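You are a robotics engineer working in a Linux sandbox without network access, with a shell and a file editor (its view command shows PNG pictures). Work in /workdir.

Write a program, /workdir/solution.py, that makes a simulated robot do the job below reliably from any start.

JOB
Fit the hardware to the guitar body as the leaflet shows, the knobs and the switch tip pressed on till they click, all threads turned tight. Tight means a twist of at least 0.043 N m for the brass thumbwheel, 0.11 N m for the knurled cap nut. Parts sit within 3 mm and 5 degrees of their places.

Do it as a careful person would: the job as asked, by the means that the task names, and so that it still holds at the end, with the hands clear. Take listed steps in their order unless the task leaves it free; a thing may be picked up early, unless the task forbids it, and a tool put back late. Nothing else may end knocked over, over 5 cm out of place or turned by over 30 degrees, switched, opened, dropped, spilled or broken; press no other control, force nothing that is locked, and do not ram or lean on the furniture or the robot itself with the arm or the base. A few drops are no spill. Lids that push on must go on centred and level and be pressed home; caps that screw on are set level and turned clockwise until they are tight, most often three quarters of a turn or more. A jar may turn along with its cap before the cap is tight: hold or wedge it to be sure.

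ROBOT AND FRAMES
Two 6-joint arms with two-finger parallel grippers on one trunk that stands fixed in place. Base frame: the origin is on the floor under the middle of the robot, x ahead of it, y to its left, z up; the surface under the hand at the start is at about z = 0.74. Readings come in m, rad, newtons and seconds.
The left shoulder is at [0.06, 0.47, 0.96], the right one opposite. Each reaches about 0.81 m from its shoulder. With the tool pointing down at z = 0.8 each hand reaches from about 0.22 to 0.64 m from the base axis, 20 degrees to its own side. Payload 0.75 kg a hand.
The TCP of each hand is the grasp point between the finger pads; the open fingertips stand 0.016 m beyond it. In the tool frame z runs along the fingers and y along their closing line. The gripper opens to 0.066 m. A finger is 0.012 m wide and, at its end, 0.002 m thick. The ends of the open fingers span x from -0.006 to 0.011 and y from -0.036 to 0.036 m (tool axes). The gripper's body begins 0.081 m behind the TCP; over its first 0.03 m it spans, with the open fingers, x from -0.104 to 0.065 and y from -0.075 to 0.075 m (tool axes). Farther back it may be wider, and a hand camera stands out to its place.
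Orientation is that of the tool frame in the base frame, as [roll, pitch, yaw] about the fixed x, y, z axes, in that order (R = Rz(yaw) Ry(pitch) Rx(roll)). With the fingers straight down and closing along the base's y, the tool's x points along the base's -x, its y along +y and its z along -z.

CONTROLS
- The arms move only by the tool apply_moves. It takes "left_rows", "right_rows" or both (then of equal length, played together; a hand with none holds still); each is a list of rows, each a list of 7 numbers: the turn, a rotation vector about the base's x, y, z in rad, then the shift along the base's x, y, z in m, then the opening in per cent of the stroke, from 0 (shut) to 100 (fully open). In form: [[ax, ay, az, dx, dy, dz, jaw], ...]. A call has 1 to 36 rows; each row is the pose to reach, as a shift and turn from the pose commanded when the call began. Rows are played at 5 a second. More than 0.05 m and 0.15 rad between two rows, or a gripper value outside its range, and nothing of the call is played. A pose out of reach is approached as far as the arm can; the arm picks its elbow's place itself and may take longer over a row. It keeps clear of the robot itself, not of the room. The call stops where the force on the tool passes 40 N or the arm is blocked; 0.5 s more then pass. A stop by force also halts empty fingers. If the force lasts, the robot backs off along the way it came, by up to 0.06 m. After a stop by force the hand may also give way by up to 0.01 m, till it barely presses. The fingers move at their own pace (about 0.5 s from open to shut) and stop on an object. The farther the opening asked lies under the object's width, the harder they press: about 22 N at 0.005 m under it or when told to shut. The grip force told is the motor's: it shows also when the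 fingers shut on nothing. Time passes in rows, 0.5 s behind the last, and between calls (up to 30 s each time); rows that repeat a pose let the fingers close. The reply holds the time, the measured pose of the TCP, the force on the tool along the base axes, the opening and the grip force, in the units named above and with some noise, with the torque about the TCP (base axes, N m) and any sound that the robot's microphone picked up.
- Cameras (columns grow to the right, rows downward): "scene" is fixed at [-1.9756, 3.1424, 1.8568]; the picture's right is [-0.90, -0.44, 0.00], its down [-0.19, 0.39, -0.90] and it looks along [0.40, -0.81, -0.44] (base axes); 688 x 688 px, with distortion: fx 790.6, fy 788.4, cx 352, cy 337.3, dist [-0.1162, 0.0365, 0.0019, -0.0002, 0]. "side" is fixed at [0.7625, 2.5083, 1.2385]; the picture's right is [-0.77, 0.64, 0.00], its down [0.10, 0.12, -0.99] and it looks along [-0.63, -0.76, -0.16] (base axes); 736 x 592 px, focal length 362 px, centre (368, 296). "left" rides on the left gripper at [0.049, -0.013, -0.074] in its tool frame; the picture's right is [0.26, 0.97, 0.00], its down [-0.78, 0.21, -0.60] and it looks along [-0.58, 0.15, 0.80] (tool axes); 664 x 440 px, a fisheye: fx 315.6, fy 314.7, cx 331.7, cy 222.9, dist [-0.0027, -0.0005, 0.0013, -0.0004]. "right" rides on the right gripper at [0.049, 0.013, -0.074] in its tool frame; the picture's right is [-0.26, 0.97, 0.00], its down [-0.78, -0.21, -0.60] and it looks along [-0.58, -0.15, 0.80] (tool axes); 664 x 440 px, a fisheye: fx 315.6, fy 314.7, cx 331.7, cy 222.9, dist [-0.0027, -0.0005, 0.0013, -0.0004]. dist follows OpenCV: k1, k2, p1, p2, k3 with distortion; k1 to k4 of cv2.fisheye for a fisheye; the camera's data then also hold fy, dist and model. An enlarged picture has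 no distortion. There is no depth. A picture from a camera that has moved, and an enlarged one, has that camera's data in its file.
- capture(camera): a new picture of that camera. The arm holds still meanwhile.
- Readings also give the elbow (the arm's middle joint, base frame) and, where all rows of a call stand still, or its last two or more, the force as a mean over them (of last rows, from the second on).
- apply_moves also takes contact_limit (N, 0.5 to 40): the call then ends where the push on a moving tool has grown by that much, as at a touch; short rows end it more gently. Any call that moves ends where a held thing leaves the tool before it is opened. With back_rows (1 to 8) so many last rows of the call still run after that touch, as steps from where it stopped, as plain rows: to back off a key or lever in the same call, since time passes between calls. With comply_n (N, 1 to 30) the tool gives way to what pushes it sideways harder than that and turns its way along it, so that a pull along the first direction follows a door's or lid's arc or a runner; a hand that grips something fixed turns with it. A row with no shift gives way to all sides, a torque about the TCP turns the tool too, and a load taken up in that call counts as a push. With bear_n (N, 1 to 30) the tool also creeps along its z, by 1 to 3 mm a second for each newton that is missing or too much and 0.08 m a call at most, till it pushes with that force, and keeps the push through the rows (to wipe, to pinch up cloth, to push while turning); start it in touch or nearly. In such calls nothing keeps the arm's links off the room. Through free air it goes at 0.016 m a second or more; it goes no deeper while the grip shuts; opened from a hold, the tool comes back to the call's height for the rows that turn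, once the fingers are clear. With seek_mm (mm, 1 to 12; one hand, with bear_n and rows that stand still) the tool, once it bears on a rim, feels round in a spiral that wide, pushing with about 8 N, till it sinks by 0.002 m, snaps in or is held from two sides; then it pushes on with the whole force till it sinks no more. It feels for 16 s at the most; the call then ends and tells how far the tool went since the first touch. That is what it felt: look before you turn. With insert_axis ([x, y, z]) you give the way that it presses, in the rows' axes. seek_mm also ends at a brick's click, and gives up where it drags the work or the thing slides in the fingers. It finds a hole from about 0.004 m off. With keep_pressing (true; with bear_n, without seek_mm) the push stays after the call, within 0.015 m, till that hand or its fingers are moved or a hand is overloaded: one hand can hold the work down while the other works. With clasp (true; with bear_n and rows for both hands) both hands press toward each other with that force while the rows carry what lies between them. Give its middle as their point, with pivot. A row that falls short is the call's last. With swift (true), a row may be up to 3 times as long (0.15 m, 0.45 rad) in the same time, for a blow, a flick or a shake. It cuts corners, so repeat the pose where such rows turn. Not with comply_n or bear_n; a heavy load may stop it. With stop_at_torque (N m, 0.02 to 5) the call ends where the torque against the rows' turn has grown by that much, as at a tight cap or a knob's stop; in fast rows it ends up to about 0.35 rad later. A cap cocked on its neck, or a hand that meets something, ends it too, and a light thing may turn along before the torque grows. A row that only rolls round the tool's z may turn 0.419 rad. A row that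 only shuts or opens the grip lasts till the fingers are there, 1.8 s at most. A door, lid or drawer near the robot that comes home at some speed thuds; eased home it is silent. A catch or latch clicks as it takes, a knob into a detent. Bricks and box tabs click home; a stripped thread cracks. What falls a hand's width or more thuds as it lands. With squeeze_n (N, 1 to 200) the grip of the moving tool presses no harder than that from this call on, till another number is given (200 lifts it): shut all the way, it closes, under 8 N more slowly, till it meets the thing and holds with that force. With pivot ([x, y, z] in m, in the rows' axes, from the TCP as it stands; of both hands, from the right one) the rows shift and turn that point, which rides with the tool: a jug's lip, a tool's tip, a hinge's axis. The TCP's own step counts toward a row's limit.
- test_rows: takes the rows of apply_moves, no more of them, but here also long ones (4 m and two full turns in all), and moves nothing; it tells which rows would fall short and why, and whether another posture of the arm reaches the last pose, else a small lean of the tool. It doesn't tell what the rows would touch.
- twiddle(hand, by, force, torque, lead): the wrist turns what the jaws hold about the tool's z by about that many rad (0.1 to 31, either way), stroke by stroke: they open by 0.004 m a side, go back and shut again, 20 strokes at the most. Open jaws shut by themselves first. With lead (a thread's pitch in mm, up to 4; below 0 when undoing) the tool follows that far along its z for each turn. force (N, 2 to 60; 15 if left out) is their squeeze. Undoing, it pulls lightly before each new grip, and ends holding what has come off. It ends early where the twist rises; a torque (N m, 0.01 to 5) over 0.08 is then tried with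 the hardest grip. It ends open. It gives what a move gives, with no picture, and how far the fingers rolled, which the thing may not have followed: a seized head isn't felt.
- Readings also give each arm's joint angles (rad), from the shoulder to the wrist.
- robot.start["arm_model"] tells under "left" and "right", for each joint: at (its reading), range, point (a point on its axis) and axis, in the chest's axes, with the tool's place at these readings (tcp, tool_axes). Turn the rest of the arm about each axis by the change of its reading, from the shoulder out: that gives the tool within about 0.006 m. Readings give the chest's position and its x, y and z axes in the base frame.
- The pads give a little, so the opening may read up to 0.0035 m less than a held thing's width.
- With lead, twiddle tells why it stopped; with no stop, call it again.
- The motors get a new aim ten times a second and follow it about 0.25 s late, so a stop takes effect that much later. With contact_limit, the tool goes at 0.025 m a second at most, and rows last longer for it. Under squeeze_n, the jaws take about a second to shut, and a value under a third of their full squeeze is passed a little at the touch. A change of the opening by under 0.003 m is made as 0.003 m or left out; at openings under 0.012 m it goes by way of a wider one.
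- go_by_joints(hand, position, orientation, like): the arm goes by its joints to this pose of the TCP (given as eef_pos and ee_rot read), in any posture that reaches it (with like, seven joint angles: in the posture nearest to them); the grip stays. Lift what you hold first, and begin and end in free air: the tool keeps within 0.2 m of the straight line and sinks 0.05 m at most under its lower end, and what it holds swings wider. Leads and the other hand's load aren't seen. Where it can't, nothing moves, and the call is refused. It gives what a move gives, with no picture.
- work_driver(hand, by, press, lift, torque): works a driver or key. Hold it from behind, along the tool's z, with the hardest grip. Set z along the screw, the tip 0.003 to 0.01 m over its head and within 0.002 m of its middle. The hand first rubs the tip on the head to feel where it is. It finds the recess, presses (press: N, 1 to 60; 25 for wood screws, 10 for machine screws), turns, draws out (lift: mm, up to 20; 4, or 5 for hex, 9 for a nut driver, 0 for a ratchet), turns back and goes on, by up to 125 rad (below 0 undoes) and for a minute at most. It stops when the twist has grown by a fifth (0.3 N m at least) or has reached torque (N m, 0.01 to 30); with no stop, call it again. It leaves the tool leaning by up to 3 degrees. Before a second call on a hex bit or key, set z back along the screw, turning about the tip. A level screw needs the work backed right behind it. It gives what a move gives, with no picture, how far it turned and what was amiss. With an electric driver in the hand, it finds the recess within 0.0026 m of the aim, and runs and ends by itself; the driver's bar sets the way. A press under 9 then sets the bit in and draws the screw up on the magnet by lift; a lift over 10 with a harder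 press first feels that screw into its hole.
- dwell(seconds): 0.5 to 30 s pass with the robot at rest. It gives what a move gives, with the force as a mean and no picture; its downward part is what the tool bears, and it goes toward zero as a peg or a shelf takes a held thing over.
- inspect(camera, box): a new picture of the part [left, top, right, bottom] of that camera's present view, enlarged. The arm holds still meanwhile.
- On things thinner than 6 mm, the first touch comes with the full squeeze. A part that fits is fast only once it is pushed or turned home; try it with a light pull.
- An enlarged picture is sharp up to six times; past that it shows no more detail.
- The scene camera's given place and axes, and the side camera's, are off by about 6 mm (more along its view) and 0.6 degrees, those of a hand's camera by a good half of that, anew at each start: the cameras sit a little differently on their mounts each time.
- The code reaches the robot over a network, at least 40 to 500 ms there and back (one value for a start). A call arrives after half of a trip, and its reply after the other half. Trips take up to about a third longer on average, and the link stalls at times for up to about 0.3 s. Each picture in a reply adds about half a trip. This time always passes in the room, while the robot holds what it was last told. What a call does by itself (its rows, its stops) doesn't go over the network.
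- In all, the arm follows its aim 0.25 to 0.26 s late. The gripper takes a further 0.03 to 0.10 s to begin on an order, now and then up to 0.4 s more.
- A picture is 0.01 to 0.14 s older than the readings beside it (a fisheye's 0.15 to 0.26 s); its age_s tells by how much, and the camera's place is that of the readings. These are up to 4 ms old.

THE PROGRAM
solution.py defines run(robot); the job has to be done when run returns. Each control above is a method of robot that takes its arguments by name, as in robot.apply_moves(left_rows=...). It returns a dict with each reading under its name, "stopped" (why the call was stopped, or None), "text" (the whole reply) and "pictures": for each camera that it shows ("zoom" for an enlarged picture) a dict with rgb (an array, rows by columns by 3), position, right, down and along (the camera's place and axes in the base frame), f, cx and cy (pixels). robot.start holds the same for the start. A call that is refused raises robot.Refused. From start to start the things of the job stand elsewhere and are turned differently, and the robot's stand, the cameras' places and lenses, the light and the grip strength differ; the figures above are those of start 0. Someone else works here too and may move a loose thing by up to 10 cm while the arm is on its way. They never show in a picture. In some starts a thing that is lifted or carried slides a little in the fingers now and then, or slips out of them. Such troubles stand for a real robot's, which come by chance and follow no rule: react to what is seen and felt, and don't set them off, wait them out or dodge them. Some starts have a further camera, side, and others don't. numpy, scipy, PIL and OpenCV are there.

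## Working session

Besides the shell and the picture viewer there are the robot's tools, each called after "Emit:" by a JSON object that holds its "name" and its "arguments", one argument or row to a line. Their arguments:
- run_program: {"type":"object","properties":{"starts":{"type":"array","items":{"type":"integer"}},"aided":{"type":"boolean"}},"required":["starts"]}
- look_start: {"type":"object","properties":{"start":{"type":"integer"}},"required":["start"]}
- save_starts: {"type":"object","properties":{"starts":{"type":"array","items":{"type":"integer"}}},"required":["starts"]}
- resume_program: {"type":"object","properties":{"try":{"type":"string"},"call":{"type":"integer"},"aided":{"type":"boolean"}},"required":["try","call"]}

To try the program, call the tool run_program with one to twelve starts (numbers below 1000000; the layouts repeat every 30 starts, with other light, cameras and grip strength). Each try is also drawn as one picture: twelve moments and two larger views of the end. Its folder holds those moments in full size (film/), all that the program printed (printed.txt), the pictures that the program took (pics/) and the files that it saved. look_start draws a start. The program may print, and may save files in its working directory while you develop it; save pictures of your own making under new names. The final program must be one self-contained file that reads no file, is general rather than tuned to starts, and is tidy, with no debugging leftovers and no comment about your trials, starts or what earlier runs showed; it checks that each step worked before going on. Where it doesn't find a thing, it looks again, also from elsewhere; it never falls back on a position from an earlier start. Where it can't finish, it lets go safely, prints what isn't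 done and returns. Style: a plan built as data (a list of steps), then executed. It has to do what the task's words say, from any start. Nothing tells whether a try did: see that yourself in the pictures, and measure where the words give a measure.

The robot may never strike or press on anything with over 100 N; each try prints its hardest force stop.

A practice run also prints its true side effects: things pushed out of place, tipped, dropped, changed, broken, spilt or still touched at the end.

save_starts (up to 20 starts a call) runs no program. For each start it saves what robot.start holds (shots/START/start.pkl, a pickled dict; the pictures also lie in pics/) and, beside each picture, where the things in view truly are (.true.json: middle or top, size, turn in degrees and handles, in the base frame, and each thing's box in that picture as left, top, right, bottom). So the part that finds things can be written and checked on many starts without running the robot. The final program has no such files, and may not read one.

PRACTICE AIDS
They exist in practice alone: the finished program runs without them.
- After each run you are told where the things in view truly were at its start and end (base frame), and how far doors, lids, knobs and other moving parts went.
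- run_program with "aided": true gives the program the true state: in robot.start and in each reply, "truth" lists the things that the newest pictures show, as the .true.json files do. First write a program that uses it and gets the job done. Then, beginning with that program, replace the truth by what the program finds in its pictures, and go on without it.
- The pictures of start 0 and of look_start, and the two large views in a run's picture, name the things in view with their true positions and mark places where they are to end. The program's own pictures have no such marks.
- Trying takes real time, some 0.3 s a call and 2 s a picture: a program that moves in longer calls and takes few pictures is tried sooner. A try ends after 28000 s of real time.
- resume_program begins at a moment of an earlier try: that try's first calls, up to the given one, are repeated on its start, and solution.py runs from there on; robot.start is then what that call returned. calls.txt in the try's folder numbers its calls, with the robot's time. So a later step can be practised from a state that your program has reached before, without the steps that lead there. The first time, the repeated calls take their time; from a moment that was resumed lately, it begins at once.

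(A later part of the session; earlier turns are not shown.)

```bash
    arm = bench.arms[step.kind.side]

    def fitting_grasp(part):
        propped = part.kind is not WHEEL and len(bench.scene.floors_at(part)) > 1 and part.middle[2] > (
            TABLE_Z + part.kind.middle[2] + 5 * MM) and part.kind.round
        if part.tilt > 10 * DEG or propped:
            return None
        room = Room(bench.scene.heights(part))
        for grasp in room.grasps(arm, part, bench.failed_grasps):
            if abs(grasp.lean) <= step.lean and grasp.offset < 10 * MM and abs(grasp.askew(part)) < DEG:
                grasp.pad_x = PAD_X if step.lean else 1 * MM
                held = grasp.held(part, grasp.tool(part))
                if next(room.spins(arm, held, bench.tracker.guitar @ step.seat), None) is not None:
                    return grasp
        return None

    for _ in range(8):
        part = bench.find(step.kind, fitting_grasp)
        grasp = fitting_grasp(part)
        if grasp is None:
            bench.restage(part)
        elif bench.use(arm.side) and bench.pick(part, grasp):
            return
    raise Trouble(f"the {step.kind.name} can't be picked up")


def line_up(bench, step):
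    """Hold the part over its place. Returns the tool pose for each depth of the part's foot in it."""
    arm = bench.arm
    room = Room(bench.scene.heights())
    spin = next(room.spins(arm, arm.held, bench.tracker.guitar @ step.seat), None)
    if spin is None:
        raise Trouble(f"the {step.kind.name} sits badly in the fingers")

    def tool_at(guitar, depth):
        entry = raised(step.seat, step.entry - step.seat[2, 3] - depth)
        tool = guitar @ entry @ flat_pose(0, 0, 0, spin) @ inverse(arm.held.frame)
        if step.lean:
            return tool
        foot = carry(tool, arm.held.frame[:3, 3])
        tool = pose(rotation=turn_onto(tool[:3, 2], -guitar[:3, 2]) @ tool[:3, :3])
        return pose(foot - carry(tool, arm.held.frame[:3, 3])) @ tool

    arm.travel(arm.drawn_in(tool_at(bench.tracker.guitar, -18 * MM)))
    bench.look_in_hand()
    guitar = bench.glance_at_guitar()
    if guitar is None:
        raise Trouble("the guitar body is not where it was")
    return lambda depth: tool_at(guitar, depth)


def depth_in(arm, tool_at):
    """How far the held part's foot is below the mouth of its place."""
    foot = arm.held.frame[:3, 3]
    return (carry(tool_at(0), foot) - carry(arm.tool, foot))[2]


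def rub(arm, tool, radii):
    """Circle round a pose that lies beyond what the held part touches, once for each radius."""
    middle = carry(tool, arm.held.frame[:3, 3])
    angles = np.arange(1, 8 * len(radii) + 1) * np.pi / 4
    twist = 0 if arm.held.kind.round else 0.35 * np.sin(angles * 0.375) / arm.held.kind.half_length
    arm.follow([flat_pose(*(middle + radius * circle(0, 1, [angle])[0]), yaw * radius) @ pose(-middle) @ tool
                for radius, angle, yaw in zip(np.repeat(radii, 8), angles, twist + 0 * angles)], keen=0.001)


def insert(bench, step, depth):
    """Put the held part into the mouth of its place and let it down to a depth."""
    arm = bench.arm
    for _ in range(5):
        tool_at = line_up(bench, step)
        arm.settle(tool_at(-3.5 * MM), 0.5 * MM, 1.5 * MM)
        arm.move(tool_at(PROBE), 2.5 * MM)
        for radii in ((1.0, 1.5), (2.0, 2.5), (3.0, 3.0), ()):
            if depth_in(arm, tool_at) > 0.5 * PROBE:
                arm.move(tool_at(depth + 1.5 * MM), 3 * MM)
                if depth_in(arm, tool_at) < depth - 2.5 * MM:
                    rub(arm, tool_at(depth + 2.5 * MM), [1 * MM])
                return tool_at
            if radii:
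                rub(arm, tool_at(PROBE), np.array(radii) * MM)
        arm.move(tool_at(-10 * MM), 5 * MM)
    raise Trouble(f"the {step.kind.name} won't go into its place")


def look_at_seat(bench, step):
    """The step's part in the guitar's frame if it sits on the axis of its place, else None."""
    arm = bench.arm
    arm.grip(STROKE, 2)
    guitar = bench.glance_at_guitar()
    if guitar is None:
        bench.study_guitar(GUITAR_VIEWS[:2])
        guitar = bench.tracker.guitar
    picture = arm.look(Part(step.kind, guitar @ step.seat).surroundings(8 * MM))
    doubt = ((0.4 * MM, 0.4 * MM, 2 * MM), np.array([1.5, 1.5, 0.7]) * DEG)
    part = max((refined(picture, Part(step.kind, guitar @ raised(step.seat, lift * MM)), doubt, guitar)
                for lift in (0, 2.5, 5, 8)), key=lambda part: part.merit).seen_from(inverse(guitar))
    off = difference(part.frame, step.seat)
    return part if part.merit > 0.5 and norm(off[:2]) < 1.8 * MM and part.tilt < 4 * DEG else None


def is_home(part, step):
    return part is not None and abs(part.frame[2, 3] - step.seat[2, 3]) < 1.8 * MM


def sign_off(bench, step, part):
    """Count a part as fitted if it was seen in its place; otherwise it is loose again."""
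    if not is_home(part, step):
        guess = part or Part(step.kind, raised(step.seat, step.entry - step.seat[2, 3]))
        bench.scene.loose.append(guess.seen_from(bench.tracker.guitar))
        raise Trouble(f"the {step.kind.name} is not home")
    bench.tracker.fitted.append(part)


def set_in(bench, step):
    """Lower a part onto its pins or into its cavity."""
    fetch(bench, step)
    insert(bench, step, min(step.entry - step.seat[2, 3], step.depth))
    bench.let_go()
    sign_off(bench, step, look_at_seat(bench, step))


def push_till_click(arm, tool):
    """Press down beyond a pose, harder and harder, until a click is heard. Then ease off."""
    for beyond in (8, 15, 21, 26, 31):
        sunk = arm.move(raised(tool, -beyond * MM), 6 * MM)[2] + beyond * MM
        if "snap" in arm.heard or "click" in arm.heard:
            break
        if sunk > 5 * MM or arm.force[2] > 30 or arm.reply["stopped"]:
            break
    arm.grip(arm.jaw, 2)
    return "snap" in arm.heard or "click" in arm.heard


def press_on(bench, step):
    """Put a part on its shaft and press it until it clicks."""
    fetch(bench, step)
    arm = bench.arm
    arm.heard = ""
    tool_at = insert(bench, step, step.depth)
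    clicked = push_till_click(arm, tool_at(step.entry - step.seat[2, 3]))
    bench.let_go()
    part = look_at_seat(bench, step)
    if part and not clicked:
        top = carry(bench.tracker.guitar @ step.seat, Z * step.kind.height)
        tool = leaning(top, 0, arm.bearing(top)) @ pose((-4 * MM, 0, -FINGER_TIP))
        arm.travel(arm.drawn_in(raised(tool, 20 * MM)))
        arm.grip(0)
        arm.settle(raised(tool, 4 * MM + max(0, part.frame[2, 3] - step.seat[2, 3])), 0.6 * MM)
        push_till_click(arm, tool)
        arm.move(arm.drawn_in(raised(tool, HOVER)))
        part = look_at_seat(bench, step)
    sign_off(bench, step, part)


def roll(arm, joints, angle, pace, **options):
    """Turn only the wrist, to an angle, with the other joints aimed at the given readings."""
    angles = np.linspace(arm.joints[5], angle, int(abs(angle - arm.joints[5]) / pace) + 2)[1:]
    arm.play([arm.aim(np.r_[joints[:5], value], 0) for value in angles], **options)


def start_thread(bench, step):
    """Set the held part on a thread's end and give it a first turn, until a light pull shows it is on."""
    arm = bench.arm
    for _ in range(5):
        tool_at = line_up(bench, step)
        roll(arm, arm.joints, -WRIST_SWING, 0.4)
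        foot = carry(tool_at(0), arm.held.frame[:3, 3])
        start = pose(rotation=turn_onto(arm.tool[:3, 2], tool_at(0)[:3, 2]) @ arm.tool[:3, :3])
        start = pose(foot - carry(start, arm.held.frame[:3, 3])) @ start
        arm.settle(raised(start, 3.5 * MM), 0.5 * MM, 1.5 * MM)
        arm.move(raised(start, -PROBE), 2.5 * MM)
        rub(arm, raised(start, -PROBE), np.array([1.0, 1.5]) * MM)
        centred = pose((*foot[:2], start[2, 3] - PROBE), start)
        roll(arm, arm.joints_for(centred, arm.joints), WRIST_SWING, 0.25)
        height = arm.tool[2, 3]
        arm.move(raised(arm.tool, 7 * MM), 3 * MM)
        if arm.tool[2, 3] - height < 3.5 * MM:
            return
        arm.move(raised(arm.tool, 10 * MM))
    raise Trouble(f"the {step.kind.name} won't take on its thread")


def turn_tight(bench, step):
    """Turn a part on its thread, stroke by stroke, until it twice resists with the step's torque."""
    arm = bench.arm
    opening = 2 * step.kind.half_width + 11 * MM
    axis = carry(bench.tracker.guitar, np.r_[step.seat[:2, 3], step.fingertips + FINGER_TIP])
    arm.travel(raised(leaning(axis, 0, arm.bearing(axis)), HOVER))
    guitar = bench.glance_at_guitar()
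    if guitar is not None:
        axis = carry(guitar, np.r_[step.seat[:2, 3], step.fingertips + FINGER_TIP])
    arm.jaw = opening
    arm.move(leaning(axis, 0, arm.bearing(axis)), 10 * MM)
    stops = 0
    for _ in range(12):
        start = 0.0 if stops else -WRIST_SWING
        roll(arm, arm.joints_for(leaning(axis, 0, arm.bearing(axis))), start, 0.4)
        tool = pose(axis, turn_onto(arm.tool[:3, 2], -Z) @ arm.tool[:3, :3])
        arm.settle(tool, 1.2 * MM, 1 * MM, tries=4)
        joints = arm.joints_for(tool, arm.joints)
        arm.jaw = 0
        arm.play([arm.aim(joints, 0)] * 3)
        gripped = arm.width > opening - 16 * MM
        if gripped:
            roll(arm, joints, WRIST_SWING, 0.05 if stops else 0.2, stop_at_torque=step.torque)
        stops = stops + 1 if "torque" in (arm.reply["stopped"] or "") else 0
        tight = stops > 1 and arm.joints[5] - start < 0.6
        arm.grip(opening, 2)
        if tight or not gripped:
            break
    arm.move(raised(arm.tool, HOVER), 10 * MM)
    return tight


def screw_on(bench, step):
    """Put a part on its thread and turn it tight."""
    fetch(bench, step)
    if step.depth > PROBE:
        insert(bench, step, step.depth)
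    else:
        start_thread(bench, step)
    bench.let_go()
    for _ in range(3):
        tight = turn_tight(bench, step)
        part = look_at_seat(bench, step)
        if part is None or tight and is_home(part, step):
            break
    sign_off(bench, step, part if tight else None)


E
cat > src/90_plan.py <<'E'
# ---------------------------------------------------------------- the plan

PROBE = 5.5 * MM
WRIST_SWING = 2.8
TRIES = 4


@dataclass
class Step:
    """One step. Heights are those over the guitar's top face."""
    title: str
    action: Callable
    kind: Kind = None
    seat: np.ndarray = None     # the fitted part's pose in the guitar's frame
    entry: float = 0.0          # the height at which its foot meets the pin or cavity
    depth: float = 0.0          # how far it goes in from there without force
    lean: float = 30 * DEG      # the most that the hand may lean with it
    fingertips: float = 0.0     # the fingertips' height while they turn it
    torque: float = 0.0         # the twist to turn it to


def on_pins(title, action, kind, names, height, depth, **more):
    middle = np.mean([PINS[name].place for name in names], 0)
    return Step(title, action, kind, pose(middle + Z * height * MM), PINS[names[0]].height, depth * MM, **more)


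def in_cavity(kind, name):
    return Step(f"{kind.name} into the {name}", set_in, kind, pose(CAVITIES[name] - Z * CAVITY_DEPTH), 0, 11 * MM)


POSTS, STUDS = ("near post", "far post"), ("near stud", "far stud")
PLAN = [
    Step("look over the table", get_ready),
    Step("bring the guitar body within reach", bring_guitar_near),
    *(on_pins(f"thumbwheel onto the {post}", screw_on, WHEEL, [post], 1.3, 13,
              fingertips=3 * MM, torque=0.065) for post in POSTS),
    on_pins("bridge onto the posts", set_in, BRIDGE, POSTS, 8.7, 10),
    on_pins("tailpiece onto the studs", set_in, TAILPIECE, STUDS, 4.8, 19),
    *(on_pins(f"cap nut onto the {stud}", screw_on, NUT, [stud], 16.5, 1.5, lean=0.0,
              fingertips=21.5 * MM, torque=0.14) for stud in STUDS),
    in_cavity(CREAM_PICKUP, "neck cavity"),
    in_cavity(BLACK_PICKUP, "bridge cavity"),
    *(on_pins(f"knob onto the {shaft}", press_on, KNOB, [shaft], 3.4, 9)
      for shaft in ("first shaft", "second shaft")),
    on_pins("switch tip onto the lever", press_on, TIP, ["lever"], 13.6, 5),
]


def recover(bench):
    """After a mishap: put down what is held, and find the guitar and the loose parts anew."""
    arm = bench.arm
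    if arm is None:
        return
    if arm.held:
        arm.rise()
        bench.put_down()
    else:
        bench.let_go()
    arm.grip(STROKE, 2)
    bench.study_guitar(GUITAR_VIEWS[:2])


def carry_out(bench, step):
    """Do a step, trying again after mishaps. Returns whether it is done."""
    for attempt in range(TRIES):
        try:
            if attempt:
                recover(bench)
            step.action(bench, step)
            return True
        except (Trouble, bench.robot.Refused) as trouble:
            print(f"{step.title}: {trouble}")
    return False


def stand_down(bench):
    """Let go of what is held, on the table if that can be done, and take the hands away."""
    for way_out in (bench.put_down, bench.let_go):
        if bench.arm and bench.arm.held:
            with suppress(Trouble, bench.robot.Refused):
                way_out()
    for arm in bench.arms.values():
        with suppress(Trouble, bench.robot.Refused):
            bench.park(arm)


def run(robot):
    bench = Bench(robot)
    left = list(PLAN)
    while left and carry_out(bench, left[0]):
        print("done:", left.pop(0).title)
    stand_down(bench)
    for step in left:
        print("NOT done:", step.title)
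E
python3 - <<'E'
p='/workdir/src/00_head.py'; s=open(p).read()
s=s.replace("from dataclasses import dataclass, field\n","from contextlib import suppress\nfrom dataclasses import dataclass\nfrom itertools import islice\nfrom typing import Callable\n")
open(p,'w').write(s)
E
python3 -c "exec(open('dev/util.py').read()); print(len(PLAN))"; python3 -c "
exec(open('dev/util.py').read())
L=loadlog('016_start54'); print(np.array(L[0][2]['arm_model']['right']['range'])); print(L[0][2]['text'][:300]); print([r['text'] for n,k,r in L if n=='go_by_joints'][3])"
```

```text
13
[[-3.054  3.054]
 [-1.815  1.222]
 [ 0.     0.   ]
 [ 0.035  3.107]
 [-3.054  3.054]
 [-1.833  2.199]
 [-3.054  3.054]]
clock: 0.0
left_eef_pos: [0.3915, 0.1432, 0.9628]
left_ee_rot: [3.129, -0.014, 3.138]
left_ft_force: [1.2, -0.6, 0.4]
left_torque: [-0.03, 0.01, -0.03]
left_gripper_width: 0.066
left_finger_force: 0.1
left_joint angles: [0.778, 0.407, 0.0, 1.328, 0.002, 1.426, 0.773]
left_elbow: [0.1839, 0.348, 1.21
clock: 11.8
left_eef_pos: [0.2651, 0.3831, 0.9768]
left_ee_rot: [3.14, -0.01, 3.138]
left_ft_force: [1.8, -0.7, 0.1]
left_torque: [0.03, 0.01, 0.01]
left_gripper_width: 0.066
left_finger_force: 0.0
left_joint angles: [0.4, -0.405, 0.0, 2.255, 0.002, 1.302, 0.394]
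left_elbow: [0.002, 0.4952, 1.2593]
right_eef_pos: [0.2663, -0.3816, 0.9775]
right_ee_rot: [-3.14, -0.007, -3.14]
right_ft_force: [1.8, 1.8, 1.0]
right_torque: [-0.04, -0.01, -0.02]
right_gripper_width: 0.066
right_finger_force: 0.0
right_joint angles: [0.403, -0.401, 0.0, 2.25, 0.002, 1.302, 0.4]
right_elbow: [0.0019, -0.4952, 1.2588]
chest position: [0.0001, 0.0002, 0.9601]
chest axes: [[1.0, -0.0001, 0.0], [0.0001, 1.0, 0.0], [0.0, 0.0, 1.0]]
```

```bash
cd /workdir; ls; wc -l src/*.py dev/*.py; cat mk.sh; cat dev/rec.py dev/x.py dev/util.py
```

```text
__pycache__
ba0.pkl
ba0.py
ba1.pkl
ba1.py
dev
fing.pkl
fing.py
fing2.py
fing3.py
layouts.pkl
mk.sh
mont.py
outl.py
pics
pics1.pkl
pics2.pkl
runs
scenes.pkl
shots
solution.py
src
start0
summ.py
summ2.py
t1.pkl
t1.py
t10.py
t11.py
t12.py
t13.py
t14.py
t15.py
t16.py
t17.py
t18.py
t19.py
t2.py
t20.py
t21.py
t3.py
t4.py
t5.py
t6.py
t7.py
t8.py
t9.py
top.npy
   106 src/00_head.py
   268 src/10_picture.py
    63 src/20_hand.py
   109 src/30_guitar.py
   136 src/35_parts.py
    31 src/36_colour.py
    99 src/37_recognise.py
    46 src/40_kin.py
   223 src/50_arm.py
   114 src/55_chart.py
    68 src/60_world.py
    84 src/65_scene.py
   137 src/70_grasp.py
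   234 src/80_job.py
   325 src/85_steps.py
    94 src/90_plan.py
    69 dev/base.py
    27 dev/e1.py
    51 dev/e2.py
    21 dev/e3.py
    23 dev/e4.py
    65 dev/e5.py
    92 dev/e6.py
    44 dev/e7.py
    19 dev/rec.py
    31 dev/replay.py
    45 dev/util.py
    89 dev/vis.py
    72 dev/x.py
  2785 total
#!/bin/sh
cd /workdir; cat src/*.py dev/rec.py dev/x.py dev/$1.py > solution.py; python3 -m py_compile solution.py
import pickle as _pk
class Recorder:
    def __init__(s,robot):
        s.r=robot; s.start=robot.start; s.Refused=robot.Refused; s.log=[]
        s.log.append(('start',{},s.slim(robot.start)))
    def slim(s,r):
        d={k:v for k,v in r.items() if k!='pictures'}
        d['pictures']={k:{a:b for a,b in v.items() if a!='rgb'} for k,v in r.get('pictures',{}).items()}
        return d
    def __getattr__(s,name):
        def call(**kw):
            try: r=getattr(s.r,name)(**kw)
            except s.Refused as e:
                s.log.append((name,kw,{'refused':str(e)})); raise
            s.log.append((name,kw,s.slim(r))); return r
        return call
    def note(s,*a): s.log.append(('note',a,{}))
    def flush(s): _pk.dump(s.log,open('log.pkl','wb'))

np.set_printoptions(suppress=True,linewidth=170,precision=1)
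def lean(p,th,az): return pose(p,turn(Z*az)@turn(-Y*th)@DOWN)
def truth(robot,name,near=None):
    for _,_,r in robot.log[::-1]:
        T=[t for t in r.get('truth',[]) if t['name']==name]
        if T: return min(T,key=lambda t:norm(np.array(t['centre'])-near)) if near is not None else T[0]
def say(a,tag=''):
    txt=[l for l in a.reply['text'].split('\n') if not l.startswith(('left_','right_','chest','clock','right joints','left joints','left_','stopped in'))]
    print(tag,'t%.0f'%a.reply['clock'],'tool',a.tool[:3,3]*1000,np.degrees(turn_vector(a.tool[:3,:3]@DOWN.T)),'F',a.force,a.reply[a.side+'_torque'],'w %.1f'%(a.width*1000),a.reply[a.side+'_finger_force'],a.reply['stopped'] or '',' | '.join(txt))
FEAT=np.array([[-.12,-.12,0],[.05,-.11,.02],[.05,.11,0],[-.1,.03,0],[-.05,.11,0]])
def setup(robot,sides=('right',),gauge=True):
    arms=[Arm(robot,'left'),Arm(robot,'right')]; tr=Tracker(arms)
    for a,s in zip(arms,(1,-1)):
        a.jump(pose([.27,.38*s,.98],DOWN)); a.rest()
        a.mount,f=calibrate_mount(Picture(robot.capture(camera=a.side)['pictures'][a.side]),a.mount,.066)
    a=arms[1]; a.jump(pose([.36,-.08,.98],DOWN)); a.rest(); a.look()
    G=truth(robot,'guitar body'); tr.place[:]=G['centre'][0],G['centre'][1]-.018,np.radians(G['yaw']+90); tr.spread[:3,:3]=np.diag([.0005,.0005,.002])**2
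    if 'left' in sides: a.jump(pose([.27,-.38,.98],DOWN))
    for a,s in zip(arms,(1,-1)):
        if a.side not in sides: continue
        for p,th,az in(([.38,.05*s,.95],0,0),([.48,.17*s,.93],.2,-1.2*s),([.50,.07*s,.92],.6,-.3*s)):
            a.jump(lean(p,th,az)); a.rest(); g=tr.observe(a,a.look(carry(tr.guitar,FEAT)))
            print(a.side,g is not None and difference(g,tr.guitar)*1000,a.errors*1000)
        if a.side=='left': a.jump(pose([.27,.38*s,.98],DOWN))
    return arms[0],arms[1],tr
def keep(arms,tr,name='state.pkl'):
    _pk.dump(dict(arms=[{k:getattr(a,k) for k in('errors','bias','jaw','command','mount','load')} for a in arms],tr={k:getattr(tr,k) for k in('place','spread','covered','solids')}),open(name,'wb'))
def run(robot):
    old=Arm.picture
    def picture(a,data):
        robot.note('picture',dict(camera=a.camera,tool=a.tool,mount=a.mount,width=a.width,side=a.side,tag=TAG[0])); return old(a,data)
    Arm.picture=picture
    robot=Recorder(robot); import sys; sys.stdout=open("out.txt","w",buffering=1)
    try: main(robot)
    except Exception:
        import traceback; traceback.print_exc(file=sys.stdout)
    finally: robot.flush()
def restore(robot,run):
    s=_pk.load(open(f'/workdir/runs/{run}/state.pkl','rb'))
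    S=_pk.load(open(f'/workdir/runs/{s.get("root",run)}/log.pkl','rb'))[0][2]
    now=robot.start
    for p in S['pictures'].values(): p['rgb']=np.zeros((440,664,3))
    robot.start=S; arms=[Arm(robot,'left'),Arm(robot,'right')]; tr=Tracker(arms); robot.log[0]=('start',{},robot.slim(S))
    now=robot.dwell(seconds=.5)
    for a,d in zip(arms,s['arms']): a.__dict__.update(d); a.note(now)
    tr.__dict__.update(s['tr'])
    return arms[0],arms[1],tr
TAG=[None]
CUBE=np.r_[np.eye(3),-np.eye(3)]
def brief(t): return t and (t['centre'],t['yaw'],t['tilt'],t['foot_top_z'])

import os
def ticket(name):
    for i in range(99):
        try: os.mkdir(f'/tmp/ticket_{name}_{i}'); return i
        except FileExistsError: pass
def cyl(r,z0,z1): return np.vstack([circle(Z*z,r,around(12)) for z in(z0,z1)])
def xpick(robot,a,P,tipz,width,x=.002,sq=200,r=.02):
    """P: part frame at its foot; closing line along the part's y"""
    g=pose([P[0,3],P[1,3],tipz+FINGER_TIP],P[:3,:3]@DOWN)@pose([-x,0,0])
    a.load=[]; a.jump(raised(g,.07)); a.grip(min(width+.016,.066),2); a.settle(raised(g,.03),.002,.003); a.look(P[:3,3]+r*CUBE+Z*.007)
    a.settle(g,height=.8*MM); a.grip(0,5,squeeze_n=sq); say(a,'gripped'); held=inverse(a.tool)@P; held[1,3]=0
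    a.move(raised(a.tool,.08)); a.look(carry(a.tool@held,r*CUBE+Z*.007)); return held
def xover(robot,a,tr,held,place,h,az):
    def target(G,hh): return pose(carry(G,place+Z*(h+hh)),G[:3,:3]@turn(Z*az))@inverse(held)
    a.jump(target(tr.guitar,.04)); a.settle(target(tr.guitar,.025),.003,.003)
    G=tr.observe(a,a.look(carry(tr.guitar,FEAT))); print('seen',G is not None and difference(G,tr.guitar)*1000)
    if G is None: G=tr.guitar
    return lambda hh:target(G,hh)
def rolls(a,q,lo,hi,step,**kw):
    return a.play([a.aim(np.r_[q[:5],v],0) for v in np.linspace(lo,hi,int(abs(hi-lo)/step)+2)[1:]],**kw)
def at_joints(a,q): return pose(a.errors[6:])@a.chain.forward(q+a.errors[:6])
import pickle, json, glob, os, sys, time
for _f in sorted(glob.glob('/workdir/src/*.py')): exec(compile(open(_f).read(),_f,'exec'))
np.set_printoptions(suppress=True,linewidth=170,precision=3)
def loadlog(run):
    L=pickle.load(open(f'/workdir/runs/{run}/log.pkl','rb'))
    files={}
    for f in sorted(glob.glob(f'/workdir/runs/{run}/pics/*.png')):
        files.setdefault(f.split('_')[-1][:-4],[]).append(f)
    cnt={}
    for name,kw,r in L:
        for k,p in r.get('pictures',{}).items():
            i=cnt.get(k,0); cnt[k]=i+1
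            if i<len(files.get(k,[])): p['file']=files[k][i]
    return L
def withrgb(p):
    p=dict(p); p['rgb']=cv2.imread(p['file'])[:,:,::-1]; return p
def campose(p): return pose(p['position'],Rotation.from_matrix(np.array([p['right'],p['down'],p['along']]).T).as_matrix())
def readpose(r,h): return pose(r[h+'_eef_pos'],Rotation.from_euler('xyz',r[h+'_ee_rot']).as_matrix())
def overlay(pic,items=(),sc=1,rot=True,text=None,rad=14):
    im=cv2.resize(np.clip(pic.image[:,:,::-1],0,255).astype(np.uint8),None,fx=sc,fy=sc,interpolation=cv2.INTER_CUBIC if sc>1 else cv2.INTER_AREA)
    for uv,col in items:
        for u in uv:
            if np.abs(u).max()<5000: cv2.circle(im,tuple(np.round(((u+.5)*sc-.5)*16).astype(int).tolist()),rad,col,-1,cv2.LINE_AA,4)
    if rot: im=np.ascontiguousarray(im[::-1,::-1])
    if text: cv2.putText(im,text,(4,14),0,.45,(0,255,255),1,cv2.LINE_AA)
    return im
def edge_overlay(pic,edges,frame,**kw):
    keep,px,_=project_edges(pic,edges.seen_from(frame))
    return overlay(pic,[(px[keep],(0,255,0)),(px[~keep],(255,0,0))],**kw)
def sheet(ims,cols,out='/tmp/a.png'):
    h=max(i.shape[0] for i in ims);w=max(i.shape[1] for i in ims)
    ims=[cv2.copyMakeBorder(i,0,h-i.shape[0],0,w-i.shape[1],0) for i in ims]
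    ims+=[np.zeros_like(ims[0])]*(-len(ims)%cols)
    cv2.imwrite(out,np.vstack([np.hstack(ims[i:i+cols]) for i in range(0,len(ims),cols)]))

def shots(run):
    L=loadlog(run); out=[]
    for i,(n,a,r) in enumerate(L):
        if n=='note' and a[0]=='picture':
            j=i-1
            while L[j][0]=='note': j-=1
            r=L[j][2]; d=dict(a[1]); d.update(run=run,i=j,data=r['pictures'].get('zoom') or r['pictures'][d['side']],truth=r.get('truth')); out.append(d)
    return out
def aspicture(d,fingers=True):
    return Picture(withrgb(d['data']),d['camera'],[carry(inverse(d['mount']),s) for s in finger_solids(d['width'])] if fingers else [])
```

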